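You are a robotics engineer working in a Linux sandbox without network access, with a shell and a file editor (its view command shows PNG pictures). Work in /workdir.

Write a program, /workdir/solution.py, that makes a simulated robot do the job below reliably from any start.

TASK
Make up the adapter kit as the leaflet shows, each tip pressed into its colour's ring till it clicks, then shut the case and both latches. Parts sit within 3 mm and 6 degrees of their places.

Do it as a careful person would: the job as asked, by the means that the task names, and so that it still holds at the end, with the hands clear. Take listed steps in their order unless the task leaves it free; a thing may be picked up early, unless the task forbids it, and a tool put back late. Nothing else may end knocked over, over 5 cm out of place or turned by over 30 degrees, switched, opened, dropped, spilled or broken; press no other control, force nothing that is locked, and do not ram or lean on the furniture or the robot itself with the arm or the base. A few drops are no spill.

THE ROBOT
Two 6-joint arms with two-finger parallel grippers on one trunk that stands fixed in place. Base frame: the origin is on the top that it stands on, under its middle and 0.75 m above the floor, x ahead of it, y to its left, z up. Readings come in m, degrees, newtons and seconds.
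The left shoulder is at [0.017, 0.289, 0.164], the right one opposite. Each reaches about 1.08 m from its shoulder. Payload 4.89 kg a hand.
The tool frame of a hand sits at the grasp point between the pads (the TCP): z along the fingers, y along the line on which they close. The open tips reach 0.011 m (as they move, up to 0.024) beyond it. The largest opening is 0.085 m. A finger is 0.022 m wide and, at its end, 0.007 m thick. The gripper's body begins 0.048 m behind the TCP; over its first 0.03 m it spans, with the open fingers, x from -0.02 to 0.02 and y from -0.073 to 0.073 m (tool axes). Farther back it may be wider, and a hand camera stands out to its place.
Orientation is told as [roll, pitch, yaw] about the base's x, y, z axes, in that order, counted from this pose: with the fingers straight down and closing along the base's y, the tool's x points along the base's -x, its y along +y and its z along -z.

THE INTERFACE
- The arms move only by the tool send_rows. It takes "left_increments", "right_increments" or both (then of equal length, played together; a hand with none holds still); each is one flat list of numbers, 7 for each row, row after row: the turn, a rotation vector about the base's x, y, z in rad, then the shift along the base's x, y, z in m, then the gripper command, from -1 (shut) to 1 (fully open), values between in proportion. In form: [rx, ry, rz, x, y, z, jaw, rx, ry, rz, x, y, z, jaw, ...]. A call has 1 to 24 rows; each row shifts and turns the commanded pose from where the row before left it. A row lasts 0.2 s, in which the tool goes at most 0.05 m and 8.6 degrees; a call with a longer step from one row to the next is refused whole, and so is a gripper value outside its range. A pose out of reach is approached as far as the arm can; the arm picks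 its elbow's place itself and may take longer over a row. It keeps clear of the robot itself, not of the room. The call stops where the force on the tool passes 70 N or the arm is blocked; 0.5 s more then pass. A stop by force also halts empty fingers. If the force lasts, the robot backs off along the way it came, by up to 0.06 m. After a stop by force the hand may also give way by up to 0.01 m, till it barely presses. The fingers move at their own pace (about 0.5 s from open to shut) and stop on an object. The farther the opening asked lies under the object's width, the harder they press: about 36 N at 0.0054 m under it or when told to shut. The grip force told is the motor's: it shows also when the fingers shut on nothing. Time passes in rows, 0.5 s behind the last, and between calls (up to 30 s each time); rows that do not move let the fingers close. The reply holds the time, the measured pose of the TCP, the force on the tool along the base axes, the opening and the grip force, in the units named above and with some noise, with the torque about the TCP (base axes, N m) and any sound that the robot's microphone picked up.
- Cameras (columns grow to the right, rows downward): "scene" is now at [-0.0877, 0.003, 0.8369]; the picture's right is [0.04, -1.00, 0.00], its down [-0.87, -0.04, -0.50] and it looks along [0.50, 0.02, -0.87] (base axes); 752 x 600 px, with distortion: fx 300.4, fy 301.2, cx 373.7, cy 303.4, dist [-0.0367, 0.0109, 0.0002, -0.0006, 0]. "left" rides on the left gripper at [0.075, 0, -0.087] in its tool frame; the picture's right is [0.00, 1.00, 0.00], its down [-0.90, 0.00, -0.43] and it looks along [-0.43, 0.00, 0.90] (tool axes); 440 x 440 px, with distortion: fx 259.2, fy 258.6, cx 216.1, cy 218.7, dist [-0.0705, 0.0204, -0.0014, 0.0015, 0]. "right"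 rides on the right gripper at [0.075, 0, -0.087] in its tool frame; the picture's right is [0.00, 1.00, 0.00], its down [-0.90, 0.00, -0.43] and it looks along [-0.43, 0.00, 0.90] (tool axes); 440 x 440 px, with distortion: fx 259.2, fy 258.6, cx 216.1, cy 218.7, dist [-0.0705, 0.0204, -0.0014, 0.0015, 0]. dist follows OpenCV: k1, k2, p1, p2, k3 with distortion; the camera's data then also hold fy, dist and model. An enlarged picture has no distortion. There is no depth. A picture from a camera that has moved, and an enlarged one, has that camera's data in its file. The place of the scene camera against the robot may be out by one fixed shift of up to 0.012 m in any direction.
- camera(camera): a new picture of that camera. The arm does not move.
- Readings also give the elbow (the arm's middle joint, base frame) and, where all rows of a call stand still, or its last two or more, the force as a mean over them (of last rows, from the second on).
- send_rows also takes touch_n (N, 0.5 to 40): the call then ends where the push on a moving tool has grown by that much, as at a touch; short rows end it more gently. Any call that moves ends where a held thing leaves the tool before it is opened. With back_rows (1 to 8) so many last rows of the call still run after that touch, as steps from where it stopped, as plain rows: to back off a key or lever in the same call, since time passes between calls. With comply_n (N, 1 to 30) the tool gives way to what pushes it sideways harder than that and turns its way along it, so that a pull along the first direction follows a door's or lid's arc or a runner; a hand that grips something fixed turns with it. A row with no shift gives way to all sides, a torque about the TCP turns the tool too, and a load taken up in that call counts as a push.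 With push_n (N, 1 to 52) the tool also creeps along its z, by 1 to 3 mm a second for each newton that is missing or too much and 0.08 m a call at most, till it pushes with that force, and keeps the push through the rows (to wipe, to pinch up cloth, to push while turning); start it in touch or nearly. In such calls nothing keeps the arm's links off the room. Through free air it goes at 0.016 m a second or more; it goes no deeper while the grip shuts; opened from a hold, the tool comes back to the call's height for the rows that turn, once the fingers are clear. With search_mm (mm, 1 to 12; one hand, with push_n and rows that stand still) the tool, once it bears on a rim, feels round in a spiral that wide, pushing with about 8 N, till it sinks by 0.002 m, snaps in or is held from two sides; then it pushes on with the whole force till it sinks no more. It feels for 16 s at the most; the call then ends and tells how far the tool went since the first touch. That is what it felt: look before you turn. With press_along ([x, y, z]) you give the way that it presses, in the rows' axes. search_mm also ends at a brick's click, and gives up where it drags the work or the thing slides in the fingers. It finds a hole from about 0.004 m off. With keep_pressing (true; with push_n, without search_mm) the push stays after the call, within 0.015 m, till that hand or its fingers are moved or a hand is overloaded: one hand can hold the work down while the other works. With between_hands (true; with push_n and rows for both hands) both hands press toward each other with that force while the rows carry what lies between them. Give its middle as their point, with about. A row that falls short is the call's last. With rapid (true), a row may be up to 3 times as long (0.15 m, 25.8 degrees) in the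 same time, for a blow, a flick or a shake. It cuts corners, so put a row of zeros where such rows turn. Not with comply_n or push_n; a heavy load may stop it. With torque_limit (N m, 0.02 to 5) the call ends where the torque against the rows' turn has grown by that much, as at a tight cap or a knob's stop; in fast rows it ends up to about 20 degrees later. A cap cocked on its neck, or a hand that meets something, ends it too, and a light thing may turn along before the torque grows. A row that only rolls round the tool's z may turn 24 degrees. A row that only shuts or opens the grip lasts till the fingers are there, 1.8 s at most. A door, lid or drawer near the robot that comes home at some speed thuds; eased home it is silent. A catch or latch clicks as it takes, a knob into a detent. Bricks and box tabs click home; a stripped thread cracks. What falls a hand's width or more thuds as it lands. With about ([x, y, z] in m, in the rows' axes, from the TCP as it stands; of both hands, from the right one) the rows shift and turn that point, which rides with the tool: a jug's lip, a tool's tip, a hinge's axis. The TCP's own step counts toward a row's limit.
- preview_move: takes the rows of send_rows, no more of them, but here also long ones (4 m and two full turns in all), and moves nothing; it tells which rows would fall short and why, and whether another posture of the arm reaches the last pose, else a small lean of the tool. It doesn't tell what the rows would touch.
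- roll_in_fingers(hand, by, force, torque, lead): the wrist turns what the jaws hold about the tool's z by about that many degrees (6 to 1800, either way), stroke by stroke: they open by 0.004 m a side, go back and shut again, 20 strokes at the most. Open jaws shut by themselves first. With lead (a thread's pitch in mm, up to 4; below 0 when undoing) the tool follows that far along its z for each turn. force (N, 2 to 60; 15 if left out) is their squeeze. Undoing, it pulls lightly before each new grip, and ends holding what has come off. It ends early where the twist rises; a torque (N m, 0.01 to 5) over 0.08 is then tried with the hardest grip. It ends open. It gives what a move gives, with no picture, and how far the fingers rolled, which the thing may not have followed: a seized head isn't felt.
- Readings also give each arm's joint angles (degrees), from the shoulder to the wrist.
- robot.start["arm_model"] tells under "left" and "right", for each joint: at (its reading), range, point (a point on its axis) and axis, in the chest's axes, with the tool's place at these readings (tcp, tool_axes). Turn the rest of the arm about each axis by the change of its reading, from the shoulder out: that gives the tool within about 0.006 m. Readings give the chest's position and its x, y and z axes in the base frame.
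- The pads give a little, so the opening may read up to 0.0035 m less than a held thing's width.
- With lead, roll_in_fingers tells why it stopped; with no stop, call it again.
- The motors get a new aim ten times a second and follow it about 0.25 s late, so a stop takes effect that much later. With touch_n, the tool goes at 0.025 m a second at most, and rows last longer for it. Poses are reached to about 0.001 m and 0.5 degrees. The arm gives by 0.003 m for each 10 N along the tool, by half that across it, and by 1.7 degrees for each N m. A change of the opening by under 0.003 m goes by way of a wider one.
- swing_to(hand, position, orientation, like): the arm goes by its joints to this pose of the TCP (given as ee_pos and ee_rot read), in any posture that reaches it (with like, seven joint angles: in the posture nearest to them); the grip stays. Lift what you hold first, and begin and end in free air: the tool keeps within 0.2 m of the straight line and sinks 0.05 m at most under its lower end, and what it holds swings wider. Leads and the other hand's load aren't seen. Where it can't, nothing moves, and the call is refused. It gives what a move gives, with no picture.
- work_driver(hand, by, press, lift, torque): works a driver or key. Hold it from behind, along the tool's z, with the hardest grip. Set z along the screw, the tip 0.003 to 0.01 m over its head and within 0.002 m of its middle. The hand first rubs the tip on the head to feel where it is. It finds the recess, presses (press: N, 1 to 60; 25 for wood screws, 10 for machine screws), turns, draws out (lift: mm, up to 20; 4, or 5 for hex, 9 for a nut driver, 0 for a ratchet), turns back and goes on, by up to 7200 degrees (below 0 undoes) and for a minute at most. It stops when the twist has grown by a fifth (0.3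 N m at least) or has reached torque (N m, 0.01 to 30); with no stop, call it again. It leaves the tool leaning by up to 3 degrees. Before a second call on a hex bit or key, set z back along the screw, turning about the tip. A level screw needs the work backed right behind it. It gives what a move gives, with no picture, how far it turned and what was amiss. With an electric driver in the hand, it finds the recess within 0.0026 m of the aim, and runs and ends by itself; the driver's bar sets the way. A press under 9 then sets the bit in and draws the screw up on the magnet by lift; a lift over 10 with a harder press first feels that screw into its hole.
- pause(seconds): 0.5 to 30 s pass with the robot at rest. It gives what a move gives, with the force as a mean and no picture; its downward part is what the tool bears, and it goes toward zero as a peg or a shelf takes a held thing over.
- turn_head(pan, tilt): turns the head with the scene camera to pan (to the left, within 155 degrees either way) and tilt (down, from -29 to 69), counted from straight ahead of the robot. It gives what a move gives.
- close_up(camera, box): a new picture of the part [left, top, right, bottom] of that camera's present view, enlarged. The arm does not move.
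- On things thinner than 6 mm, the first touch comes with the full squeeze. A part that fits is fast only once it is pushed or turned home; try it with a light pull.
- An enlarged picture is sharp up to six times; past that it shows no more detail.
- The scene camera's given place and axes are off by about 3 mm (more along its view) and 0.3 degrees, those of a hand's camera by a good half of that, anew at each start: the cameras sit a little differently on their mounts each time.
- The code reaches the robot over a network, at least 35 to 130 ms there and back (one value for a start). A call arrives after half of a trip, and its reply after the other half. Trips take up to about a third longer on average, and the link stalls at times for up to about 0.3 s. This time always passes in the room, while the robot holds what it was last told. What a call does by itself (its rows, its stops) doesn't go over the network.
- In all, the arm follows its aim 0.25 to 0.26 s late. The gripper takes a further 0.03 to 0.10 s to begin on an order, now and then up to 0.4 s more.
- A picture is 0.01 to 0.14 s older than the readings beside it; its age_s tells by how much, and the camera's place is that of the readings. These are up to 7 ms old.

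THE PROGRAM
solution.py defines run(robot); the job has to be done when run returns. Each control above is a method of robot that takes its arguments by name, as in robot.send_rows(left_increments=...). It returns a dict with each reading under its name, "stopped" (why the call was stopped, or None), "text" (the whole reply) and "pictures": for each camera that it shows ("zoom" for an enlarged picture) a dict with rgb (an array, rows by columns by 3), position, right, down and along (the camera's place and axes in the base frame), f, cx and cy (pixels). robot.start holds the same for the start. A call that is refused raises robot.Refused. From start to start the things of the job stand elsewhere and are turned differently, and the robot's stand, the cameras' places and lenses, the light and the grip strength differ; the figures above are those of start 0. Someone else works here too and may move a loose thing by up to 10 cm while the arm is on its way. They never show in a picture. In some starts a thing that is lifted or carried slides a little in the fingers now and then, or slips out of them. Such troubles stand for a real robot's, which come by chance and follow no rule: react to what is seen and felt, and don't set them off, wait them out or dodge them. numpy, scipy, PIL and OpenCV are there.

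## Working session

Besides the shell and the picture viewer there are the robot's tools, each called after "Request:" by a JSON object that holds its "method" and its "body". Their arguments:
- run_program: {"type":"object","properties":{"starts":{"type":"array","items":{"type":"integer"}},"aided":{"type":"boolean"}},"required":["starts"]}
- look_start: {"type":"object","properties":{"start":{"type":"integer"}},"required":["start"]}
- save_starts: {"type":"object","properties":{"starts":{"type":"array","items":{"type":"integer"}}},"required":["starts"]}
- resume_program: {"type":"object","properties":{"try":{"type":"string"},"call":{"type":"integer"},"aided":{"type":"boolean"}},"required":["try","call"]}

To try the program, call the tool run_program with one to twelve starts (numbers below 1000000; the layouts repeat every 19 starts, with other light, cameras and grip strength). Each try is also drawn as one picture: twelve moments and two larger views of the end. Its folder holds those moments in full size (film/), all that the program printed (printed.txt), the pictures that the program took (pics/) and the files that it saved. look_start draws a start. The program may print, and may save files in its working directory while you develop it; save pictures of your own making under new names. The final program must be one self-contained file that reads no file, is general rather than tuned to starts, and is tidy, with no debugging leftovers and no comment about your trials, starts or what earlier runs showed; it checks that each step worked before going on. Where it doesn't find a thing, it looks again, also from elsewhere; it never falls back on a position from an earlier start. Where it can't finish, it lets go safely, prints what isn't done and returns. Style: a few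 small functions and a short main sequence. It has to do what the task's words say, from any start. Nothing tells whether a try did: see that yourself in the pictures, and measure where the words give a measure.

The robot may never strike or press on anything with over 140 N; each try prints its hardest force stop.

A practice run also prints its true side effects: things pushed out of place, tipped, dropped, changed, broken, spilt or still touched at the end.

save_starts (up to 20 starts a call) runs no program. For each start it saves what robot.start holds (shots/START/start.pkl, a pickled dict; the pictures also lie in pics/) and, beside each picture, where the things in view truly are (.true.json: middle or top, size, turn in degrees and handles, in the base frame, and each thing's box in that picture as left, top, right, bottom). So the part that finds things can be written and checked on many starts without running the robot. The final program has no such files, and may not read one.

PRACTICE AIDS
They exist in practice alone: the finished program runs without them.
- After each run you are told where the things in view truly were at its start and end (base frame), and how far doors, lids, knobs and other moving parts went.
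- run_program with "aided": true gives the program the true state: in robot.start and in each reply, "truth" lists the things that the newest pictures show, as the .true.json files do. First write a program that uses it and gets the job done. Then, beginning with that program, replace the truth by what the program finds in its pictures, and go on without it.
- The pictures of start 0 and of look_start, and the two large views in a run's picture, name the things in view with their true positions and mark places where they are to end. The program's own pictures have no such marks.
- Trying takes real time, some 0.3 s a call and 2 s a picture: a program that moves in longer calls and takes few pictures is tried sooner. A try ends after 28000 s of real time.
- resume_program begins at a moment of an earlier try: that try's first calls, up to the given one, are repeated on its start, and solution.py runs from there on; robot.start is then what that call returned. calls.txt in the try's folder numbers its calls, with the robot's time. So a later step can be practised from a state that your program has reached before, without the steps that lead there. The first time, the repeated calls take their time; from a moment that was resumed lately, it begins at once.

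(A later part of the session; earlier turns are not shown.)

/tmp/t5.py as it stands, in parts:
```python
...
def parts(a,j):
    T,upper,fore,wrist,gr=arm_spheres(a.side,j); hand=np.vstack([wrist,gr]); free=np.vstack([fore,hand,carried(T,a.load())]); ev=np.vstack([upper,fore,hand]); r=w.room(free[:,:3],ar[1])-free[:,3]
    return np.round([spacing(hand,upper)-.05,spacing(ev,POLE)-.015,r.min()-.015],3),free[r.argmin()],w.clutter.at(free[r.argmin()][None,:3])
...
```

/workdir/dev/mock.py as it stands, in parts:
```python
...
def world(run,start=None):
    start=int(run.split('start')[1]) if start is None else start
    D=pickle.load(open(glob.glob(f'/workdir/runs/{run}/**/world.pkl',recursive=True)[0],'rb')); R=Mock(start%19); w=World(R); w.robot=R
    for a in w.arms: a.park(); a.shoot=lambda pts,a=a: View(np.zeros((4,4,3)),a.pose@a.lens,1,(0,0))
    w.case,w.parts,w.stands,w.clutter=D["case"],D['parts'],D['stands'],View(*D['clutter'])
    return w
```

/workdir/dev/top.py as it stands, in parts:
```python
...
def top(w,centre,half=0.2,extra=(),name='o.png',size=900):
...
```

```bash
cd /workdir/runs; grep -E "TROUBLE|GIVEUP|DROP|inspect|find_again|swing_lid|shut_latch|next_move|stopped: s" $(find 033_start1 -name log.txt) | cut -c1-150 | awk '$1>110' | grep -v -E "^ *[0-9]+ +[0-9]+ (carry|survey)" | grep -v "as much as was asked" | head -70; echo ...; tail -n 25 $(find 033_start1 -name log.txt) | cut -c1-190
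```

```text
 119  244 inspect (_,lead,[369.3 97.3 25.0 y0 t0]) -> None 6s
 123  254 inspect (_,lead,[363.0 199.1 15.0 y90 t0]) -> (0.485,lead,[362.7 197.3 20.1 y88 t8],..) 
 123  254 find_again (_,(lead,brick)) -> None 11s
 123  254 next_move (_,(lead,brick)) -> (lead,Plan(left 1.1+1.4+0.9 p0 w33 o47),True) 
 140  279     send_rows {'push_n': 10, 'search_mm': 3, 'press_along': [0, 0, -1]} stopped: stopped in row 1 (left hand): it sank and bears again, or i
 143  282 next_move (_,(brick)) -> (brick,Plan(left 0.4+0.7+2.0 p0 w46 o60),True) 
 149  294 DROP brick [340.0 285.5 113.1 y10 t0]
 152  302 seat_part (_,left,brick,_) TROUBLE the brick has slipped out of the fingers
 175  361 inspect (_,brick,[346.4 212.0 43.2 y92 t14]) -> None 27s
 175  361 inspect (_,brick,[336.7 277.8 25.0 y0 t0]) -> None 31s
 179  376 inspect (_,brick,[297.4 348.2 17.0 y15 t0]) -> (0.709,brick,[297.3 347.3 19.1 y13 t0],..) 
 179  376 find_again (_,(brick)) -> None 38s
 179  376 next_move (_,(brick)) -> (brick,Plan(right 0.4+0.7+2.1 p0 w46 o60),True) 
 211  430 next_move (_,(UK,EU)) -> (UK,Plan(left 1.1+0.7+1.6 p0 w34 o48),True) 
 218  447 DROP UK [342.8 91.2 109.6 y-35 t0]
 221  455 seat_part (_,left,UK,_) TROUBLE the UK has slipped out of the fingers
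 242  554 inspect (_,UK,[351.7 65.3 42.5 y-20 t0]) -> None 82s
 242  554 inspect (_,UK,[336.9 105.9 25.0 y0 t0]) -> None 97s
 248  601 inspect (_,UK,[364.5 397.8 19.0 y0 t0]) -> None 13s
 263  642 inspect (_,UK,[365.9 122.1 19.0 y30 t0]) -> None 21s
 267  663 inspect (_,UK,[268.5 307.8 19.0 y0 t0]) -> None 
 273  685 inspect (_,UK,[360.0 -3.7 19.0 y30 t0]) -> None 29s
 277  710 inspect (_,UK,[262.5 365.8 19.0 y0 t0]) -> None 5s
 281  719 inspect (_,UK,[311.4 382.2 19.0 y60 t0]) -> None 5s
 338  836 inspect (_,UK,[485.2 -26.1 19.0 y30 t0]) -> None 20s
 352  887 inspect (_,UK,[535.4 0.5 19.0 y0 t0]) -> None 15s
 358  913 inspect (_,UK,[495.4 0.5 19.0 y0 t0]) -> None 
 373  943 inspect (_,UK,[296.5 339.8 19.0 y0 t0]) -> None 5s
 380  971 inspect (_,UK,[307.0 294.6 19.0 y60 t0]) -> None 30s
 384  993 inspect (_,UK,[357.6 302.3 19.0 y60 t0]) -> None 
 390 1009 inspect (_,UK,[332.5 337.8 19.0 y0 t0]) -> None 12s
 397 1033 inspect (_,UK,[383.4 342.9 19.0 y60 t0]) -> None 3s
 407 1082 inspect (_,UK,[294.0 182.3 18.4 y-87 t0]) -> None 50s
 407 1082 find_again (_,(UK,EU)) TROUBLE not to be seen: UK
 420 1132 inspect (_,UK,[294.0 182.3 25.0 y0 t0]) -> None 33s
 426 1169 inspect (_,UK,[364.5 397.8 19.0 y0 t0]) -> None 15s
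 439 1204 inspect (_,UK,[365.9 122.1 19.0 y30 t0]) -> None 5s
 445 1227 inspect (_,UK,[268.5 307.8 19.0 y0 t0]) -> None 13s
 453 1272 inspect (_,UK,[360.0 -3.7 19.0 y30 t0]) -> None 40s
 457 1292 inspect (_,UK,[262.5 365.8 19.0 y0 t0]) -> None 5s
 461 1305 inspect (_,UK,[311.4 382.2 19.0 y60 t0]) -> None 5s
 506 1397 inspect (_,UK,[480.1 -29.1 19.0 y0 t0]) -> None 18s
 530 1467 inspect (_,UK,[536.3 0.8 19.0 y0 t0]) -> None 18s
 538 1501 inspect (_,UK,[496.3 -1.2 19.0 y0 t0]) -> None 20s
 556 1562 inspect (_,UK,[296.5 339.8 19.0 y0 t0]) -> None 5s
 562 1586 inspect (_,UK,[307.0 294.6 19.0 y60 t0]) -> None 24s
 566 1606 inspect (_,UK,[357.6 302.3 19.0 y60 t0]) -> None 
 570 1611 inspect (_,UK,[332.5 337.8 19.0 y0 t0]) -> None 5s
 576 1631 inspect (_,UK,[383.4 342.9 19.0 y60 t0]) -> None 10s
 586 1684 inspect (_,UK,[294.0 182.3 18.4 y-87 t0]) -> None 50s
 586 1684 find_again (_,(UK,EU)) TROUBLE not to be seen: UK
 603 1757 inspect (_,UK,[289.4 229.5 27.7 y1 t121]) -> None 
 603 1757 inspect (_,UK,[294.0 182.3 25.0 y0 t0]) -> None 33s
 607 1764 inspect (_,UK,[364.5 397.8 19.0 y0 t0]) -> None 
 621 1802 inspect (_,UK,[364.2 121.1 19.0 y30 t0]) -> None 17s
 627 1828 inspect (_,UK,[268.5 307.8 19.0 y0 t0]) -> None 11s
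 633 1852 inspect (_,UK,[360.0 -3.7 19.0 y30 t0]) -> None 27s
 637 1875 inspect (_,UK,[260.5 363.8 19.0 y0 t0]) -> None 5s
 641 1888 inspect (_,UK,[311.4 382.2 19.0 y60 t0]) -> None 5s
 694 1993 inspect (_,UK,[475.6 -20.9 19.0 y0 t0]) -> None 17s
 709 2047 inspect (_,UK,[535.9 -1.2 19.0 y0 t0]) -> None 25s
 716 2083 inspect (_,UK,[497.9 -1.2 19.0 y0 t0]) -> None 15s
 733 2121 inspect (_,UK,[296.5 339.8 19.0 y0 t0]) -> None 5s
 740 2142 inspect (_,UK,[306.1 297.7 19.0 y30 t0]) -> None 18s
 746 2173 inspect (_,UK,[357.6 302.3 19.0 y60 t0]) -> None 10s
 750 2181 inspect (_,UK,[336.7 340.8 19.0 y30 t0]) -> None 5s
 756 2203 inspect (_,UK,[381.6 343.9 19.0 y60 t0]) -> None 17s
 766 2274 inspect (_,UK,[294.0 182.3 18.4 y-87 t0]) -> None 64s
 766 2274 find_again (_,(UK,EU)) TROUBLE not to be seen: UK
 785 2358 inspect (_,UK,[294.4 230.4 26.2 y4 t121]) -> None 22s
...
1127 3312 lower (left,[281.0 -331.8 36.8 y90 t180],3) -> 0.0 
1129 3315 take (_,yellow,Plan(left 0.6+0.9+2.1 p0 w12 o26)) -> None 
1130 3319 carry (left,yellow,[20.332, -27.969, 147.256, 119.287, 90.0, -67.029]) -> None 
1131 3319     fit line_up case [-0.2, -0.6, 0.0] [-0.0, -0.0, 0.1] [0.58] truth-belief [-0.0, -0.0] yaw -87.0/-87.4
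1131 3319     hand yellow [0.0, 0.0, 0.0] truth-belief [0.2, 0.8, -0.1] tilt 0/0 yaw -87.0/-87
1131 3319 in_hand (left,yellow,_) -> None 
1132 3320 DROP yellow [240.9 210.1 44.3 y-87 t0]
1133 3324     send_rows {'touch_n': 10} stopped: stopped in row 16 (left hand): the force on the tool changed by as much as was asked ['heard: snap']
1133 3324     play l 16 {'touch_n': 10} False miss [0.4, 0.3, 6.0] F [1.5, 0.6, 0.3] open 0.0125
1134 3325 lower (left,[240.9 210.2 46.0 y93 t180],10) -> 0.003 
1134 3325 press_in (left,yellow,[240.9 210.2 46.0 y93 t180]) -> True 
1137 3327     fit shows yellow [-0.0, 0.1, 0.3] [0.4, -0.4, 0.0] [0.53] truth-belief [0.1, -0.1, 0.7] tilt 1/0 yaw -85.0/-87
1137 3327     rate yellow 0.44
1137 3327 seat_part (_,left,yellow,_) -> None 
1137 3327 choose (_,white) -> (Plan(left 2.8+2.0+0.9 p90 w12 o17),False) 3s
1137 3327 next_move (_,(white)) -> (white,Plan(left 2.8+2.0+0.9 p90 w12 o17),False) 3s
1139 3334     fit shows white [-0.2, 0.4, 0.0] [0.0, -0.0, -2.7] [0.37] truth-belief [-0.1, 0.7, 0.1] tilt 90/90 yaw -68.0/-68
1139 3334     rate white 0.38
1141 3338     play l 11 {'touch_n': 3} True miss [0.2, -1.0, 0.2] F [0.4, 0.4, -0.3] open 0.0169
1141 3338 lower (left,[155.0 -81.2 27.9 y-158 t180],3) -> 0.0 
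1143 3341 take (_,white,Plan(left 2.8+2.0+0.9 p90 w12 o17)) -> None 
1145 3349 carry (left,white,[61.202, 25.828, 94.951, 120.779, 90.0, -163.798]) -> None 
1146 3350 DROP white [233.5 -180.9 47.0 y-45 t90]
1147 3353     play l 13 {'touch_n': 2.5} True miss [0.1, -0.5, 0.1] F [0.5, -0.2, -0.3] open 0.0
1148 3354 lower (left,[242.3 -189.7 44.0 y-45 t180],2.5) -> -0.003 
```

```bash
cd /workdir/runs; grep -E "TROUBLE|GIVEUP|DROP|inspect|find_again|swing_lid|shut_latch|next_move|stopped: s" $(find 033_start11 -name log.txt) | cut -c1-150 | awk '$1>100' | grep -v -E "^ *[0-9]+ +[0-9]+ (carry|survey)" | grep -v "as much as was asked" | head -90; echo ...; tail -n 25 $(find 033_start11 -name log.txt) | cut -c1-190
```

```text
 102  257 inspect (_,blue,[448.0 -323.0 19.0 y150 t0]) -> (0.563,blue,[455.3 -328.0 6.0 y110 t90],..) 
 108  269 inspect (_,purple,[353.6 -402.4 19.0 y150 t0]) -> (0.554,purple,[353.0 -401.4 21.5 y155 t0],..) 5s
 108  269 next_move (_,(lead,brick)) -> (lead,Plan(left 0.6+0.9+1.5 p0 w33 o47),True) 
 115  286 DROP lead [401.4 144.9 132.7 y142 t0]
 118  293 seat_part (_,left,lead,_) TROUBLE the lead has slipped out of the fingers
 133  315 inspect (_,lead,[354.8 100.0 31.3 y171 t0]) -> (0.535,lead,[354.6 100.1 31.3 y171 t0],..) 
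 133  315 inspect (_,lead,[400.8 126.4 25.0 y0 t0]) -> (0.535,lead,[354.6 100.1 31.3 y171 t0],..) 5s
 133  315 find_again (_,(lead,brick)) -> None 9s
 133  315 next_move (_,(lead,brick)) -> (lead,Plan(left 0.6+0.5+1.5 p0 w33 o47),True) 
 146  336 next_move (_,(brick)) -> (brick,Plan(left 0.4+0.7+2.0 p0 w46 o60),True) 
 153  349 DROP brick [364.6 202.0 129.5 y-30 t0]
 156  357 seat_part (_,left,brick,_) TROUBLE the brick has slipped out of the fingers
 177  414 inspect (_,brick,[391.1 130.8 16.3 y83 t3]) -> None 26s
 177  414 inspect (_,brick,[360.1 192.8 25.0 y0 t0]) -> None 31s
 181  433 inspect (_,brick,[403.7 297.1 17.0 y90 t0]) -> (0.66,brick,[399.6 291.4 25.0 y88 t6],..) 
 181  433 find_again (_,(brick)) -> None 38s
 181  433 next_move (_,(brick)) -> (brick,Plan(left 0.4+0.7+2.0 p0 w46 o60),True) 
 195  460 next_move (_,(UK,EU)) -> (UK,Plan(left 1.1+0.7+1.6 p0 w34 o48),True) 
 204  474 DROP UK [320.2 121.6 32.4 y-97 t0]
 207  484     send_rows {'push_n': 10, 'search_mm': 3, 'press_along': [0, 0, -1]} stopped: stopped in row 1 (left hand): it sank and bears again, or i
 210  486 in_hand (left,UK,_) TROUBLE the UK has shifted in the fingers
 210  486 seat_part (_,left,UK,_) TROUBLE the UK has shifted in the fingers
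 219  500 inspect (_,UK,[245.5 -262.1 33.3 y-142 t0]) -> (0.82,UK,[244.8 -261.9 26.2 y-142 t0],..) 4s
 219  500 next_move (_,(UK,EU)) -> (UK,Plan(left 1.1+0.7+1.6 p0 w34 o48),True) 
 238  532 next_move (_,(EU)) -> (EU,Plan(left 1.1+0.6+1.6 p0 w34 o48),True) 
 244  544 DROP EU [368.0 73.3 119.8 y-53 t0]
 246  550 seat_part (_,left,EU,_) TROUBLE the EU has slipped out of the fingers
 263  592 inspect (_,EU,[363.5 47.1 35.5 y175 t28]) -> (0.785,EU,[363.4 47.0 35.7 y175 t28],..) 4s
 263  592 inspect (_,EU,[362.7 91.0 25.0 y0 t0]) -> (0.785,EU,[363.4 47.0 35.7 y175 t28],..) 24s
 263  592 find_again (_,(EU)) -> None 28s
 263  592 next_move (_,(EU)) -> (EU,Plan(left 0.4+1.2+0.9 p10 w38 o52),False) 3s
 284  663 inspect (_,EU,[386.5 -190.0 25.8 y-0 t0]) -> (0.597,EU,[385.5 -189.6 26.2 y0 t0],..) 38s
 284  663 next_move (_,(EU)) -> (EU,Plan(left 1.1+0.6+1.6 p0 w34 o48),True) 
 296  705     send_rows {'push_n': 10, 'search_mm': 3, 'press_along': [0, 0, -1]} stopped: stopped in row 1 (left hand): it sank and bears again, or i
 299  708 next_move (_,(US,AU)) -> (US,Plan(right 1.1+0.6+1.6 p0 w34 o48),True) 
 319  741 next_move (_,(AU)) -> (AU,Plan(left 1.1+0.6+1.5 p0 w34 o48),True) 
 326  757 DROP AU [331.1 -48.8 91.5 y-100 t0]
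 328  761 seat_part (_,left,AU,_) TROUBLE the AU has slipped out of the fingers
 339  776 inspect (_,AU,[320.6 -13.5 25.0 y0 t0]) -> None 6s
 347  806 inspect (_,AU,[333.0 -113.6 19.0 y0 t0]) -> (0.567,AU,[334.2 -110.4 16.4 y-100 t16],..) 20s
 347  806 find_again (_,(AU)) -> None 30s
 347  806 next_move (_,(AU)) -> (AU,Plan(right 1.9+2.3+1.5 p10 w34 o39),True) 
 360  856 inspect (_,AU,[334.2 -110.4 16.4 y-100 t16]) -> None 30s
 360  856 take (_,AU,Plan(right 1.9+2.3+1.5 p10 w34 o39)) TROUBLE the AU has moved
 381  925 inspect (_,AU,[333.7 -109.2 18.2 y-101 t15]) -> None 28s
 381  925 inspect (_,AU,[334.2 -110.4 25.0 y0 t0]) -> None 36s
 389  957 inspect (_,AU,[333.0 -113.6 19.0 y0 t0]) -> (0.618,AU,[332.7 -110.9 17.0 y-100 t17],..) 18s
 389  957 find_again (_,(AU)) -> None 58s
 389  957 next_move (_,(AU)) -> (AU,Plan(right 1.9+3.0+1.5 p10 w34 o39),True) 
 408  990 next_move (_,(car plug)) -> (car plug,Plan(right 1.2+0.7+1.7 p0 w23 o37),True) 
 414  999 DROP car plug [323.0 156.3 99.1 y37 t0]
 417 1010 seat_part (_,right,car plug,_) TROUBLE the car plug has slipped out of the fingers
 430 1031 inspect (_,car plug,[320.0 142.5 25.0 y0 t0]) -> None 9s
 434 1042 inspect (_,car plug,[185.7 113.7 16.0 y20 t0]) -> (0.658,car plug,[189.3 113.9 11.5 y20 t0],..) 
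 434 1042 find_again (_,(car plug)) -> None 15s
 434 1042 next_move (_,(car plug)) -> (car plug,Plan(left 1.2+0.7+1.7 p0 w23 o37),True) 
 451 1067     send_rows {'push_n': 10, 'search_mm': 3, 'press_along': [0, 0, -1]} stopped: stopped in row 1 (left hand): it sank and bears again, or i
 454 1070 next_move (_,..) -> (pink,Plan(left 0.6+0.8+1.9 p0 w12 o26),True) 
 460 1078 DROP pink [264.5 21.2 94.9 y-27 t0]
 462 1082 seat_part (_,left,pink,_) TROUBLE the pink has slipped out of the fingers
 477 1104 inspect (_,pink,[273.8 1.8 25.2 y-149 t90]) -> (0.643,pink,[273.6 1.6 25.3 y152 t90],..) 
 477 1104 inspect (_,pink,[264.6 41.1 25.0 y0 t0]) -> (0.643,pink,[273.6 1.6 25.3 y152 t90],..) 4s
 477 1104 find_again (_,..) -> None 8s
 477 1104 next_move (_,..) -> (pink,Plan(right 3.2+4.7+1.2 p30 w12 o17),True) 
 484 1119 inspect (_,pink,[273.6 1.6 25.3 y152 t90]) -> (0.684,pink,[272.4 1.8 25.2 y32 t90],..) 
 502 1149 next_move (_,(red,orange,yellow,white)) -> (red,Plan(left 0.7+0.7+2.2 p10 w12 o26),True) 
 509 1167 DROP red [316.0 -100.7 119.4 y11 t7]
 511 1174 seat_part (_,left,red,_) TROUBLE the red has slipped out of the fingers
 526 1198 inspect (_,red,[304.1 -105.1 5.9 y-82 t90]) -> (0.567,red,[303.1 -105.5 5.9 y96 t90],..) 
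 526 1198 inspect (_,red,[318.0 -78.7 25.0 y0 t0]) -> (0.567,red,[303.1 -105.5 5.9 y96 t90],..) 6s
 526 1198 find_again (_,(red,orange,yellow,white)) -> None 10s
 526 1198 next_move (_,(red,orange,yellow,white)) -> (orange,Plan(left 0.8+1.5+0.9 p0 w12 o26),True) 10s
 535 1228 inspect (_,orange,[294.0 -118.6 21.5 y-1 t0]) -> (0.652,orange,[273.9 -94.1 6.0 y7 t90],..) 5s
 535 1228 take (_,orange,Plan(left 0.8+1.5+0.9 p0 w12 o26)) TROUBLE the orange has moved
 535 1228 next_move (_,(red,orange,yellow,white)) -> (yellow,Plan(right 0.7+1.1+2.0 p0 w12 o26),True) 11s
 542 1255 DROP yellow [331.4 92.3 216.7 y-10 t0]
 544 1262 seat_part (_,right,yellow,_) TROUBLE the yellow has slipped out of the fingers
 559 1284 inspect (_,yellow,[351.0 105.6 25.3 y171 t90]) -> (0.693,yellow,[351.2 105.9 25.3 y-9 t90],..) 
 559 1284 inspect (_,yellow,[299.2 125.5 25.0 y0 t0]) -> (0.693,yellow,[351.2 105.9 25.3 y-9 t90],..) 4s
 559 1284 find_again (_,(red,orange,yellow,white)) -> None 8s
 559 1284 next_move (_,(red,orange,yellow,white)) -> (red,Plan(left 6.1+4.1+0.8 p90 w33 o38),False) 13s
 574 1322 inspect (_,red,[345.8 -230.1 21.7 y0 t90]) -> (0.699,red,[345.4 -230.3 21.9 y1 t90],..) 
 574 1322 next_move (_,(red,orange,yellow,white)) -> (red,Plan(right 3.2+3.2+1.6 p30 w12 o26),True) 
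 581 1337 inspect (_,red,[345.4 -230.3 21.9 y1 t90]) -> (0.763,red,[344.5 -229.1 21.9 y-179 t90],..) 
 581 1337 take (_,red,Plan(right 3.2+3.2+1.6 p30 w12 o26)) TROUBLE the red has moved
 581 1337 next_move (_,(red,orange,yellow,white)) -> (red,Plan(right 3.2+3.2+1.6 p30 w12 o26),True) 
 594 1361 next_move (_,(orange,yellow,white)) -> (orange,Plan(left 4.7+1.7+1.1 p90 w33 o47),False) 6s
 604 1389 DROP orange [346.2 -229.6 47.0 y-0 t90]
 606 1391     send_rows {} stopped: stopped in row 2 (left hand): the held thing left the tool []
...
 588 1354 carry (right,red,[51.523, 32.037, 81.155, 83.848, 83.46, -168.547]) -> None 
 589 1354     fit line_up case [0.6, -0.7, 0.0] [-0.0, 0.0, 0.0] [0.74] truth-belief [-0.3, 0.6] yaw -96.0/-96.6
 589 1354     hand red [0.0, 0.0, 0.0] truth-belief [0.5, -0.2, -1.7] tilt 0/0 yaw -152.0/-141
 589 1354 in_hand (right,red,_) -> None 
 591 1359     send_rows {'touch_n': 10} stopped: stopped in row 16 (right hand): the force on the tool changed by as much as was asked ['heard: snap']
 591 1359     play r 16 {'touch_n': 10} False miss [-0.3, 1.2, 4.6] F [-0.7, -0.1, 1.1] open 0.0119
 591 1359 lower (right,[279.0 115.2 51.9 y38 t150],10) -> 0.002 
 591 1359 press_in (right,red,[279.0 115.2 51.9 y38 t150]) -> True 
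 594 1361     fit shows red [0.1, 0.2, 0.1] [0.2, -0.3, 0.0] [0.62] truth-belief [0.7, 0.7, 0.7] tilt 2/0 yaw -152.0/-142
 594 1361     rate red 0.5
 594 1361 seat_part (_,right,red,_) -> None 
 594 1361 choose (_,orange) -> (Plan(left 4.7+1.7+1.1 p90 w33 o47),False) 3s
 594 1361 choose (_,yellow) -> (None,False) 3s
 594 1361 next_move (_,(orange,yellow,white)) -> (orange,Plan(left 4.7+1.7+1.1 p90 w33 o47),False) 6s
 598 1378     fit shows orange [0.2, -0.9, 0.0] [-0.0, 0.0, 0.3] [0.63] truth-belief [0.1, -0.5, 0.0] tilt 90/90 yaw 86.0/7
 598 1378     rate orange 0.57
 600 1382     play l 11 {'touch_n': 3} True miss [1.7, 0.6, -0.2] F [-0.1, 0.5, 0.3] open 0.0472
 600 1382 lower (left,[278.6 -98.5 25.0 y86 t180],3) -> -0.0 
 602 1385 take (_,orange,Plan(left 4.7+1.7+1.1 p90 w33 o47)) -> None 
 603 1388 carry (left,orange,[55.841, 35.332, 79.995, 115.327, 90.0, -124.159]) -> None 
 604 1389 DROP orange [346.2 -229.6 47.0 y-0 t90]
 605 1390     send_rows {'touch_n': 2.5} stopped: stopped in row 7 (left hand): the force on the tool changed by as much as was asked []
 605 1390     play l 13 {'touch_n': 2.5} False miss [0.8, 0.8, 14.3] F [0.7, 0.5, 0.8] open 0.0002
 606 1391     send_rows {} stopped: stopped in row 2 (left hand): the held thing left the tool []
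 607 1393 lower (left,[342.9 -234.6 40.8 y0 t180],2.5) -> 0.011 
```

```bash
cd /workdir/dev; export OMP_NUM_THREADS=1; cat getworld.py mock.py top.py near.py; sed -n 420,462p $(find ../runs/033_start9 -name log.txt) | cut -c1-160
```

```text
"getworld.py RUN UNTIL NAME: save the world of a run at a call as runs/off/NAME/world.pkl"
import sys,pickle,os,replay
run,until,name=sys.argv[1],int(sys.argv[2]),sys.argv[3]
g=replay.load(run); w=replay.go(g,run,quiet=True,until=until); c=w.clutter
os.makedirs(f'/workdir/runs/off/{name}',exist_ok=True)
pickle.dump(dict(case=w.case,parts=w.parts,stands=w.stands,clutter=(c.rgb,c.pose,c.f,c.centre)),open(f'/workdir/runs/off/{name}/world.pkl','wb'))
from common import *
import kit
from kit import *
class Mock:
    def __init__(s,start):
        s.start=load_start(start); s.T={}; s.jaw={}; s.rows=0
        for a in SIDES:
            T=shift(*s.start[a+'_ee_pos']); T[:3,:3]=Rot.from_euler('xyz',s.start[a+'_ee_rot'],degrees=True).as_matrix(); s.T[a]=T@DOWN; s.jaw[a]=0.085
    def camera(s,camera): return s.start
    def send_rows(s,**k):
        r=dict(stopped=None,text='')
        for a in SIDES:
            for row in np.reshape(k.get(a+'_increments',[]),(-1,7)):
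                assert np.linalg.norm(row[:3])<np.radians(8.6) and np.linalg.norm(row[3:6])<0.05,row
                s.T[a]=changed(s.T[a],np.r_[row[3:6],row[:3]]); s.jaw[a]=(row[6]+1)*0.0425; s.rows+=1
            r[a+'_ee_pos']=s.T[a][:3,3]; r[a+'_ee_rot']=Rot.from_matrix((s.T[a]@DOWN)[:3,:3]).as_euler('xyz',degrees=True); r[a+'_opening']=s.jaw[a]; r[a+'_wrist_force']=[0,0,0]
        return r
def world(run,start=None):
    start=int(run.split('start')[1]) if start is None else start
    D=pickle.load(open(glob.glob(f'/workdir/runs/{run}/**/world.pkl',recursive=True)[0],'rb')); R=Mock(start%19); w=World(R); w.robot=R
    for a in w.arms: a.park(); a.shoot=lambda pts,a=a: View(np.zeros((4,4,3)),a.pose@a.lens,1,(0,0))
    w.case,w.parts,w.stands,w.clutter=D["case"],D['parts'],D['stands'],View(*D['clutter'])
    return w
from mock import *
def top(w,centre,half=0.2,extra=(),name='o.png',size=900):
    im=np.full((size,size,3),255,np.uint8); k=size/2/half
    def px(p): return np.int32(np.c_[size/2-(p[:,1]-centre[1])*k,size/2-(p[:,0]-centre[0])*k])
    g=np.stack(np.meshgrid(centre[0]+half-np.arange(size)/k,centre[1]+half-np.arange(size)/k,[0],indexing='ij'),-1)[:,:,0]
    im[w.clutter.sample(w.clutter.project(g))[...,0]<0]=(255,220,180)
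    for c in sorted(corners(w.boxes()),key=lambda c:c[:,2].max()):
        z=c[:,2].max(); cv2.polylines(im,[cv2.convexHull(px(c))],True,(int(min(z*4000,255)),0,int(max(255-z*4000,0))),1)
    for n,p in w.parts.items(): cv2.putText(im,n,tuple(int(x) for x in px(p[None,:3,3])[0]),0,0.4,(0,0,0),1)
    for c in extra: cv2.polylines(im,[cv2.convexHull(px(c))],True,(0,170,0),1)
    f='/workdir/out/'+name
    if os.path.exists(f): os.remove(f)
    save(name,im)
from diag import *
def nearest(w,n,count=25,only=lambda g:True):
    A=Access(w,n,w.parts[n],TAKING); res=[]; G=grips(n); print(np.isfinite(A.leaning).sum())
    for k,sp in np.argwhere(np.isfinite(A.leaning)):
        if not only(G[k]): continue
        T=A.poses[sp]@G[k].tool; wd=G[k].width; B=A.near+[BOTTOM]
        def g(T,op):
            s=separations(apply(T,gripper_skin(op)),B); i,j=np.unravel_index(s.argmin(),s.shape); return round(s.min()*1000,1),int(i),np.round(gripper_skin(op)[j]*1000).astype(int).tolist()
        m=min([g(T,wd),g(T,wd+0.005)]+[g(above(T,h),wd+0.005) for h in (0.012,0.03,0.06)])
        res.append((m,k,sp))
    for m,k,sp in sorted(res,reverse=True)[:count]:
        T=A.poses[sp]@G[k].tool; arms=[]
        for arm in w.arms:
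            q=[arm_joints(arm.side,x) for x in (T,above(T))]
            if all(x is not None for x in q):
                a,b=[terms(arm,x,arm.other(True),A.boxes) for x in q]; t={x:min(a[x],b[x]) for x in a}; key=min(t,key=t.get); arms.append((arm.side,key,round(t[key]*1000)))
        print(m,round(G[k].cost,1),G[k].width,np.round(T[:3,2],2),round(w.from_clutter(apply(T,gripper_skin(0.02))).min()*1000),arms)
if __name__=='__main__':
    w=world('off/9',9)
    for m in ORDER[:ORDER.index('green')]: w.parts[m]=w.case@seat(m)
    w.parts['green']=shift(0.395,-0.11,0.006)@turn('z',176+90)@turn('y',90)@shift(z=0.005)
    nearest(w,'green')
 403  970 choose (_,green) -> (None,False) 5s
 403  970 choose (_,green) -> (None,False) 5s
 403  970 choose (_,green) -> (None,False) 5s
 403  970 next_move (_,(green)) -> (None,None,False) 16s
 403  970 choose (_,green) -> (None,False) 6s
 403  970 tip_lid (_,(green),_) -> False 6s
 403  970 choose (_,green) -> (None,False) 14s
 403  970 choose (_,green) -> (None,False) 5s
 403  970 choose (_,green) -> (None,False) 
 403  970 push_case (_,_) -> False 22s
 403  970 choose (_,green) -> (None,False) 5s
 403  970 choose (_,green) -> (None,False) 5s
 403  970 choose (_,green) -> (None,False) 6s
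 403  970 next_move (_,(green)) -> (None,None,False) 16s
 403  970 choose (_,green) -> (None,False) 6s
 403  970 tip_lid (_,(green),_) -> False 6s
 403  970 choose (_,green) -> (None,False) 13s
 403  970 choose (_,green) -> (None,False) 4s
 403  970 choose (_,green) -> (None,False) 
 403  970 push_case (_,_) -> False 20s
 403  970 choose (_,green) -> (None,False) 5s
 403  970 choose (_,green) -> (None,False) 5s
 403  970 choose (_,green) -> (None,False) 5s
 403  970 next_move (_,(green)) -> (None,None,False) 15s
 403  970 choose (_,green) -> (None,False) 5s
 403  970 tip_lid (_,(green),_) -> False 5s
 403  970 choose (_,green) -> (None,False) 13s
 403  970 choose (_,green) -> (None,False) 4s
 403  970 choose (_,green) -> (None,False) 
 403  970 push_case (_,_) -> False 20s
 403  970 choose (_,green) -> (None,False) 5s
 403  970 choose (_,green) -> (None,False) 5s
 403  970 choose (_,green) -> (None,False) 5s
 403  970 next_move (_,(green)) -> (None,None,False) 16s
 403  970 choose (_,green) -> (None,False) 5s
 403  970 tip_lid (_,(green),_) -> False 5s
 403  970 choose (_,green) -> (None,False) 13s
 403  970 choose (_,green) -> (None,False) 4s
 403  970 choose (_,green) -> (None,False) 
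 403  970 push_case (_,_) -> False 21s
 403  970 GIVEUP ['green']
 403  970 pack (_,..) -> None 381s
 406 1007     play r 11 {'touch_n': 3} True miss [-0.5, 0.8, 0.1] F [-0.1, -0.3, 0.6] open 0.0001
```

```bash
cd /workdir/dev; cat src/10_geometry.py src/20_kit.py
```

```text
"""Pack the universal adapter kit in the leaflet's order, shut the case and latch it.

Lengths are in metres, angles in degrees, poses are 4 x 4 matrices in the base frame.
"""
import collections
import functools
import itertools

import cv2
import numpy as np
from numpy.lib.stride_tricks import sliding_window_view
from scipy import ndimage
from scipy.optimize import least_squares
from scipy.spatial import ConvexHull
from scipy.spatial.transform import Rotation

MM = 0.001
DOWN = np.diag([-1.0, 1.0, -1.0, 1.0])  # the tool with its fingers straight down


class Trouble(Exception):
    """A step did not work out."""


# ---------------------------------------------------------------- geometry

def shift(x=0.0, y=0.0, z=0.0):
    T = np.eye(4)
    T[:3, 3] = x, y, z
    return T


def turn(axis, angle):
    i, j = {"x": (1, 2), "y": (2, 0), "z": (0, 1)}[axis]
    c, s = np.cos(np.radians(angle)), np.sin(np.radians(angle))
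    T = np.eye(4)
    T[i, i], T[i, j], T[j, i], T[j, j] = c, -s, s, c
    return T


def twist(v):
    """The pose given by a shift and a rotation vector."""
    T = shift(*v[:3])
    T[:3, :3] = Rotation.from_rotvec(v[3:]).as_matrix()
    return T


def inverse(T):
    return np.linalg.inv(T)


def apply(T, points):
    return np.asarray(points) @ T[:3, :3].T + T[:3, 3]


def change(A, B):
    """Shift and rotation vector, in base axes, that lead from pose A to pose B."""
    return np.r_[B[:3, 3] - A[:3, 3], Rotation.from_matrix(B[:3, :3] @ A[:3, :3].T).as_rotvec()]


def changed(T, v):
    out = twist(v)
    out[:3, :3] = out[:3, :3] @ T[:3, :3]
    out[:3, 3] += T[:3, 3]
    return out


def gap(A, B):
    """Distance and angle between two poses."""
    v = change(A, B)
    return np.linalg.norm(v[:3]), np.degrees(np.linalg.norm(v[3:]))


def angle_between(a, b):
    return np.degrees(np.arctan2(np.linalg.norm(np.cross(a, b)), np.dot(a, b)))


def heading(T):
    return np.degrees(np.arctan2(T[1, 0], T[0, 0]))


def box(x, y, z, frame=np.eye(4)):
    """A box, as (pose, half sizes), from its ranges in mm along the axes of a frame."""
    ranges = np.array([x, y, z]) * MM
    return frame @ shift(*ranges.mean(1)), np.abs(ranges[:, 1] - ranges[:, 0]) / 2


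BOTTOM = box((-999, 999), (-999, 999), (-99, 0))  # the table


def corners(boxes):
    return [apply(frame, half * list(itertools.product((-1, 1), repeat=3))) for frame, half in boxes]


def ball(centre, radius):
    ways = np.array([way for way in itertools.product((-1, 0, 1), repeat=3) if any(way)])
    return centre + radius * ways / np.linalg.norm(ways, axis=1, keepdims=True)


def local(points, boxes):
    """The points in the frame of each box, and the boxes' half sizes."""
    frames = np.array([b[0] for b in boxes])
    return (points[None] - frames[:, None, :3, 3]) @ frames[:, :3, :3], np.array([b[1] for b in boxes])[:, None]


def separations(points, boxes):
    """Distance of each point from each box; below zero inside it."""
    inside, half = local(points, boxes)
    x, y, z = np.moveaxis(np.abs(inside) - half, 2, 0)
    outside = np.sqrt(np.maximum(x, 0) ** 2 + np.maximum(y, 0) ** 2 + np.maximum(z, 0) ** 2)
    return outside + np.minimum(np.maximum(np.maximum(x, y), z), 0)


def distances(points, boxes):
    return np.concatenate([separations(points[k:k + 1000], boxes).min(0) for k in range(0, max(len(points), 1), 1000)])


def hidden(eye, points, boxes):
    """Which points have a box between them and the eye."""
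    if not boxes:
        return np.zeros(len(points), bool)
    ends, half = local(points, boxes)
    start, _ = local(eye[None], boxes)
    way = ends - start + 1e-12
    a, b = (-half - start) / way, (half - start) / way
    enter, leave = np.minimum(a, b).max(2), np.maximum(a, b).min(2)
    return ((enter < leave) & (enter < 0.997) & (leave > 0)).any(0)


def skin(boxes, pitch):
    """Points all over the faces of the boxes."""
    out = []
    for frame, half in boxes:
        axes = [np.linspace(-h, h, int(np.ceil(2 * h / pitch)) + 1) for h in half]
        grid = np.stack(np.meshgrid(*axes), -1).reshape(-1, 3)
        out.append(apply(frame, grid[(np.abs(grid) > half - 1e-9).any(1)]))
    return np.vstack(out)


# ---------------------------------------------------------------- the robot's shape

SIDES = ("left", "right")
MIRROR = np.diag([1.0, -1.0, 1.0, 1.0])  # the left arm is the mirror image of the right one
BASE = np.array([0.06, -0.42, 0.164])
UPPER, FORE, OFFSET, WRIST, TOOL = 0.425, 0.392, 0.134, 0.1, 0.242
LENS = np.array([0.075, 0.0, -0.087])  # the hand camera's place in the tool frame
JOINT_RANGE = np.array([[-168, 168], [-93, 110], [8, 157], [-64, 271], [15, 165], [-172, 172]])
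PARKED = np.array([20.0, -25.0, 65.0, 40.0, 90.0, 0.0])  # clear of the other arm and of the scene camera's view


def arm_frames(side, joints):
    """The tool's pose and the corners of the arm, from the shoulder outward."""
    pan, lift, bend, pitch, yaw, roll = joints
    T = shift(*BASE) @ turn("z", pan) @ turn("y", lift)
    corners = [BASE, apply(T, [0, 0.138, 0]), apply(T, [0, 0.138, UPPER])]
    for step in (shift(z=UPPER) @ turn("y", bend), shift(z=FORE), turn("y", -pitch) @ shift(y=OFFSET),
                 shift(x=WRIST) @ turn("x", 90 - yaw)):
        T = T @ step
        corners.append(T[:3, 3])
    T = T @ shift(z=-TOOL) @ DOWN @ turn("z", roll)
    return (T, np.array(corners)) if side == "right" else (MIRROR @ T @ MIRROR, apply(MIRROR, corners))


def arm_joints(side, T, slack=0):
    """The joint angles, elbow up, that put the tool at T; None if there are none."""
    T = T if side == "right" else MIRROR @ T @ MIRROR
    x, z = T[:3, 0], T[:3, 2]
    wrist = T[:3, 3] - TOOL * z - BASE
    if np.hypot(*wrist[:2]) < OFFSET * 1.05:
        return None
    pan = np.arctan2(wrist[1], wrist[0]) - np.arcsin(OFFSET / np.hypot(*wrist[:2]))
    ahead, left = np.array([np.cos(pan), np.sin(pan), 0]), np.array([-np.sin(pan), np.cos(pan), 0])
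    slope = np.arctan2(-z @ ahead, -z[2])
    link = np.cos(slope) * ahead - [0, 0, np.sin(slope)]
    out, up = (wrist - WRIST * link) @ ahead, (wrist - WRIST * link)[2]
    cosine = (out ** 2 + up ** 2 - UPPER ** 2 - FORE ** 2) / (2 * UPPER * FORE)
    if abs(cosine) > 1:
        return None
    bend = np.arccos(cosine)
    lift = np.arctan2(out, up) - np.arctan2(FORE * np.sin(bend), UPPER + FORE * cosine)
    roll = np.arctan2(x @ np.cross(link, z), -x @ link)
    joints = np.degrees([pan, lift, bend, lift + bend - slope, np.arccos(z @ left), roll])
    return joints if ((joints > JOINT_RANGE[:, 0] - slack) & (joints < JOINT_RANGE[:, 1] + slack)).all() else None


def fingertip(opening):
    """How far the fingertips reach beyond the TCP."""
    return np.sqrt(0.0575 ** 2 - (opening / 2 - 0.0057) ** 2) - 0.033


def finger_boxes(opening):
    h, end = opening / 2 / MM, fingertip(opening) / MM
    return [box((-wide, wide), (s * h, s * (h + thick)), (end - top, end - foot))
            for s in (-1, 1) for wide, thick, foot, top in ((11, 7.5, 0, 38), (7.5, 13.5, 6, 42), (14, 33, 41, 60))]


def palm_boxes(opening):
    h = opening / 2 / MM
    return [box((-19.5, 19.5), (-64 - h / 4, 64 + h / 4), (-95, -53)),
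            box((-18, 18), (-min(h + 44, 75), min(h + 44, 75)), (-53, fingertip(opening) / MM - 60)),
            box((-29, 29), (-36, 36), (-160, -67)), box((-38, 38), (-23, 23), (-160, -85)),
            box((-55, -38), (-19, 19), (-128, -83)),
            box((64, 98), (-19, 19), (-117, -78)), box((36, 70), (-8, 8), (-127, -100))]


def beads(a, b, radius):
    """Spheres (x, y, z, radius) that fill the link from a to b."""
    centres = np.linspace(a, b, int(np.linalg.norm(np.subtract(b, a)) / 0.04) + 2)
    return np.c_[centres, np.full(len(centres), radius)]


def arm_spheres(side, joints):
    """The tool's pose, and spheres for the upper arm, the forearm, the wrist and the gripper."""
    T, (base, shoulder, elbow, knee, wrist1, wrist2, wrist3) = arm_frames(side, joints)
    upper = [beads(base * [1, 1, 0], base * [1, 1, 0.2], 0.078), beads(base * [1, 1, 0.4], base, 0.062),
             beads(base, base + 1.08 * (shoulder - base), 0.062),
             beads(shoulder, elbow, 0.055), beads(elbow, knee, 0.06)]
    wrist = [beads(wrist1, wrist2 + 0.1 * (wrist2 - wrist1), 0.043), beads(wrist2, wrist3, 0.043),
             beads(apply(T, [0, 0, -0.255]), apply(T, [0, 0, -0.135]), 0.041)]
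    return T, np.vstack(upper), beads(knee, wrist1, 0.043), np.vstack(wrist), carried(T, GRIPPER)


def carried(T, spheres):
    return np.c_[apply(T, spheres[:, :3]), spheres[:, 3]]


def spacing(a, b):
    """The narrowest gap between two sets of spheres."""
    return (np.linalg.norm(a[:, None, :3] - b[None, :, :3], axis=2) - a[:, None, 3] - b[None, :, 3]).min()


GRIPPER = np.vstack([[0, 0, -0.11, 0.041], beads([0, -0.055, -0.07], [0, 0.055, -0.07], 0.022),
                     beads([0, -0.05, -0.025], [0, 0.05, -0.025], 0.022),
                     beads([0.04, 0, -0.115], [0.08, 0, -0.097], 0.025)])
TRUNK = np.vstack([beads([-0.05, 0, 0.04], [0.05, 0, 0.04], 0.05), beads([0, 0, 0.07], [-0.15, 0, 0.75], 0.028)])
FEET = np.vstack([TRUNK[:4]] + [arm_spheres(side, PARKED)[1][:5] for side in SIDES])  # what stands on the table


# ---------------------------------------------------------------- the kit's shapes, in mm

def prism(corners, bottom, top):
    return np.array([[x, y, z] for x, y in corners for z in (bottom, top)], float)


def circle(radius, x=0.0, y=0.0, count=24):
    angles = np.linspace(0, 2 * np.pi, count, endpoint=False)
    return np.c_[x + radius * np.cos(angles), y + radius * np.sin(angles)]


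def rectangle(length, width, x=0.0, y=0.0, angle=0.0, corner=0.0):
    centres = np.array([[1, 1], [-1, 1], [-1, -1], [1, -1]]) * (np.array([length, width]) / 2 - corner)
    rim = np.vstack([circle(corner, *centre)[6 * k:6 * k + 7] for k, centre in enumerate(centres)]) if corner else centres
    return rim @ turn("z", angle)[:2, :2].T + [x, y]


def rounded(length, width, height, corner):
    layers = [(corner * (1 - np.cos(a)), height / 2 - corner * (1 - np.sin(a))) for a in np.radians([0, 30, 60, 89])]
    return np.vstack([prism(rectangle(length - 2 * inset, width - 2 * inset, corner=corner - inset), -z, z)
                      for inset, z in layers])


class Shape:
    """A thing made of convex pieces, whose outlines show in a picture. The first piece is its body."""

    def __init__(self, *pieces):
        self.pieces = [np.float64(piece) * MM for piece in pieces]
        self.points = np.vstack(self.pieces)
        self.solids = [ConvexHull(piece).equations for piece in self.pieces if np.ptp(piece, axis=0).min() > 0]
        self.bounds = [box(*zip(piece.min(0), piece.max(0))) for piece in pieces]

    def boxes(self, pose):
        return [(pose @ frame, half) for frame, half in self.bounds]

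    def hides(self, eye, points):
        """Which of these points on it are behind one of its own pieces."""
        out = np.zeros(len(points), bool)
        for faces in self.solids:
            start = faces[:, :3] @ eye + faces[:, 3] + 0.25 * MM
            way = (points - eye) @ faces[:, :3].T + 1e-12
            cut = -start / way
            enter, leave = np.where(way < 0, cut, 0).max(1), np.where(way > 0, cut, 1).min(1)
            out |= enter < np.minimum(leave, 1)
        return out


def mains_head(*pins):
    return Shape(rounded(38, 34, 20.4, 2.8), *pins)


def barrel_tip(pin):
    body = np.vstack([prism(circle(5.95), -11.5, 10.6), prism(circle(5.3), 11.5, 11.5)])
    shape = Shape(body, prism(circle(pin / 2), -21.5, -11.5), prism(circle(5.9), -4.3, -4.3))
    shape.bounds[::2] = [box((-5.7, 5.7), (-2.7, 2.7), (-11.5, 11.5), turn("z", angle)) for angle in (0, 60)]
    shape.bounds.append(box((-5.7, 5.7), (-2.7, 2.7), (-11.5, 11.5), turn("z", 120)))
    return shape


FOAM, LID_TOP = 19.3, 63.5
LATCHES = {"first latch": -80, "second latch": 80}
TIPS = dict(white=3.0, yellow=3.5, orange=4.0, red=4.5, pink=4.8, purple=5.0, blue=5.5, teal=6.0, green=6.3, black=6.5)
RINGS = {colour: 26 * k - 117.0 for k, colour in enumerate(TIPS)}
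POCKETS = {"brick": (-68, 116.5), "lead": (69.3, 116.5), "car plug": (99.2, 51.7),
           "EU": (-110.6, 51.8), "UK": (-60.8, 51.8), "US": (-11.1, 51.8), "AU": (38.3, 51.8)}
SHAPES = {
    "brick": Shape(rounded(110, 46, 30.3, 4), prism(rectangle(107.6, 43.6, corner=2.8), 14.1, 14.1)),
    "lead": Shape(np.vstack([prism(rectangle(99.5 - 2 * inset, 33.3 - 2 * inset, corner=16.6 - inset), -z, z)
                             for inset, z in ((0, 9), (0.9, 11.1), (3, 12))]), prism(rectangle(9.5, 32.6), -10.8, 11.8)),
    "car plug": Shape(rounded(38.4, 22.7, 23, 2.3) - [14.9, 0, 0],
                      np.vstack([prism(circle(10), 4, 23.5), prism(circle(6), 29, 29)])[:, ::-1],
                      prism(circle(2.3), 29, 33.7)[:, ::-1]),
    "EU": mains_head(prism([(17.1, 0), (12.2, 6.7), (-12.2, 6.7), (-17.1, 0), (-12.2, -6.7), (12.2, -6.7)], 10, 20),
                     *[prism(circle(2, x, 0, 8), 20, 38.2) for x in (-9.5, 9.5)]),
    "UK": mains_head(prism(rectangle(3.8, 7.8, 0, 10.6), 10, 31.8),
                     *[prism(rectangle(6.2, 3.8, x, -11.5), 10, 27.7) for x in (-11, 11)]),
    "US": mains_head(*[prism(rectangle(1.3, 6.2, x, 0), 10, 25.9) for x in (-6.4, 6.4)]),
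    "AU": mains_head(*[prism(rectangle(1.4, 6.2, 6.9 * s, 0, 30 * s), 10, 26.7) for s in (-1, 1)]),
    **{colour: barrel_tip(pin) for colour, pin in TIPS.items()}}
HEADS = ("EU", "UK", "US", "AU")
HEAD_BODY = mains_head()
RING_ROW = Shape(*[prism(circle(10.25, x, count=48), FOAM, FOAM) for x in RINGS.values()])
SHUT_CASE = Shape(prism(rectangle(286, 194.5, 0, 65.7), 0, LID_TOP))
HOLES = list(itertools.product((-80, -40, 0, 40, 80), (-75, -20)))
BOARD = Shape(prism(rectangle(230, 210), 0, 16), *[prism(circle(4, x, y), 16, 16) for x, y in HOLES])
TRAY = Shape(prism(rectangle(220, 170, corner=12), 12, 12))
PAINT = {"white": (1.53, 1.5, 1.5), "yellow": (1.6, 1.32, 0.29), "orange": (1.67, 0.77, 0.26),  # the foam is 1
         "red": (1.42, 0.28, 0.29), "pink": (1.73, 1.03, 1.32), "purple": (0.83, 0.4, 1.2), "blue": (0.1, 0.53, 1.42),
         "teal": (0.03, 1.35, 1.45), "green": (0.03, 1.0, 0.42), "black": (0.27, 0.27, 0.28),
         "wood": (1.26, 0.8, 0.24), "shade": (0.95, 0.52, 0.14), "board": (1.07, 0.84, 0.6), "case": (0.25, 0.42, 0.6)}


LEAFLET = (("lead", "brick"), ("UK", "EU"), ("US", "AU"), ("car plug",),
           ("pink", "red", "orange", "yellow", "white"), ("black", "green", "teal", "blue", "purple"))
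ORDER = sum(LEAFLET, ())
TYPICAL = {"brick": 0.7, "lead": 0.52, "car plug": 0.62, "head": 0.77, "tip": 0.6}  # the score of a true fit


def kind(name):
    return "tip" if name in TIPS else "head" if name in HEADS else name


def seat(name):
    """Where a part belongs, in the frame of the case."""
    if name in TIPS:
        return shift(RINGS[name] * MM, 0, 30.3 * MM)
    return shift(*np.array(POCKETS[name]) * MM, 8.2 * MM - SHAPES[name].points[:, 2].min())


def around(name, pose, margin=0.013):
    """Points that frame a part in a picture."""
    return ball(pose[:3, 3], np.linalg.norm(SHAPES[name].points, axis=1).max() + margin)


def spins(name):
    """The turns that leave a part as it was."""
    if name == "car plug":
        return [turn("x", angle) for angle in range(0, 360, 90)]
    return [turn("z", angle) for angle in range(0, 360, 15 if name in TIPS else 360 if name in ("UK", "AU") else 180)]


def misfit(name, A, B):
    """Distance and angle between two poses of a part, as far as they can be told apart."""
    if name in TIPS:
        return gap(A, B)[0], angle_between(A[:3, 2], B[:3, 2])
    return min((gap(A @ T, B) for T in spins(name)), key=lambda g: g[1])


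def alike(name, A, B, distance, angle):
    return np.less(misfit(name, A, B), (distance * MM, angle)).all()
```

```bash
cd /workdir/dev; export OMP_NUM_THREADS=1; time python3 getworld.py 033_start9 404 9b; cat > t1.py <<'E'
from top import *
w=world('off/9b',9); w.lid=88
print({k:np.round(v[:3,3]*1000) for k,v in w.parts.items()}); print(w.case, w.stands[0])
top(w,w.parts['green'][:3,3]+[-0.05,0.05,0],0.3)
E
python3 t1.py; ls ../runs/033_start9 ../runs/033_start9/film
```

```text
the fingers did not get hold of the car plug
there is no way to get at: green
there is no way to get at: green
there is no way to get at: green
there is no way to get at: green
real 484 cpu 482 calls 404 troubles 0
stop: end of tape
{'green': array([ 395., -105.,    6.]), 'lead': array([193.,  31.,  20.]), 'brick': array([326.,  -4.,  23.]), 'UK': array([335.,  61.,  18.]), 'EU': array([384.,  48.,  18.]), 'US': array([287.,  73.,  18.]), 'AU': array([239.,  86.,  18.]), 'car plug': array([181., 101.,  20.]), 'pink': array([302., 123.,  30.]), 'red': array([327., 116.,  30.]), 'orange': array([352., 110.,  30.]), 'yellow': array([378., 103.,  30.]), 'white': array([403.,  97.,  30.]), 'teal': array([227., 142.,  30.]), 'blue': array([252., 136.,  30.]), 'purple': array([277., 129.,  30.]), 'black': array([176., 155.,  30.])}
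[[-9.67902884e-01 -2.51324504e-01  6.42597721e-12  2.89573620e-01]
 [ 2.51324504e-01 -9.67902884e-01 -1.20111399e-11  1.26037940e-01]
 [ 9.23841566e-12 -1.00106114e-11  1.00000000e+00 -3.92258578e-10]
 [ 0.00000000e+00  0.00000000e+00  0.00000000e+00  1.00000000e+00]] [[-1.57089597e-03  9.99998766e-01 -7.42050282e-11  3.29508848e-01]
 [-9.99998766e-01 -1.57089597e-03  5.48601953e-11 -2.49775698e-01]
 [ 5.47435593e-11  7.42911163e-11  1.00000000e+00  1.78381017e-10]
 [ 0.00000000e+00  0.00000000e+00  0.00000000e+00  1.00000000e+00]]
../runs/033_start9:
calls.txt
film
film.png
log.txt
pics
printed.txt
solution.py
tape.pkl

../runs/033_start9/film:
00_0s.png
01_32s.png
02_61s.png
03_108s.png
04_168s.png
05_214s.png
06_315s.png
07_395s.png
08_548s.png
09_764s.png
10_879s.png
11_1044s.png
real	8m4.868s
user	8m2.132s
sys	0m0.644s
```

```bash
ls -la /workdir/out/o.png /workdir/runs/off/9b
```

```text
-rw-r--r-- 1 agent agent 56106 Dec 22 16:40 /workdir/out/o.png

/workdir/runs/off/9b:
total 312
drwxr-xr-x  2 agent agent   4096 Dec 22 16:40 .
drwxr-xr-x 27 agent agent   4096 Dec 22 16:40 ..
-rw-r--r--  1 agent agent 309616 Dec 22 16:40 world.pkl
```

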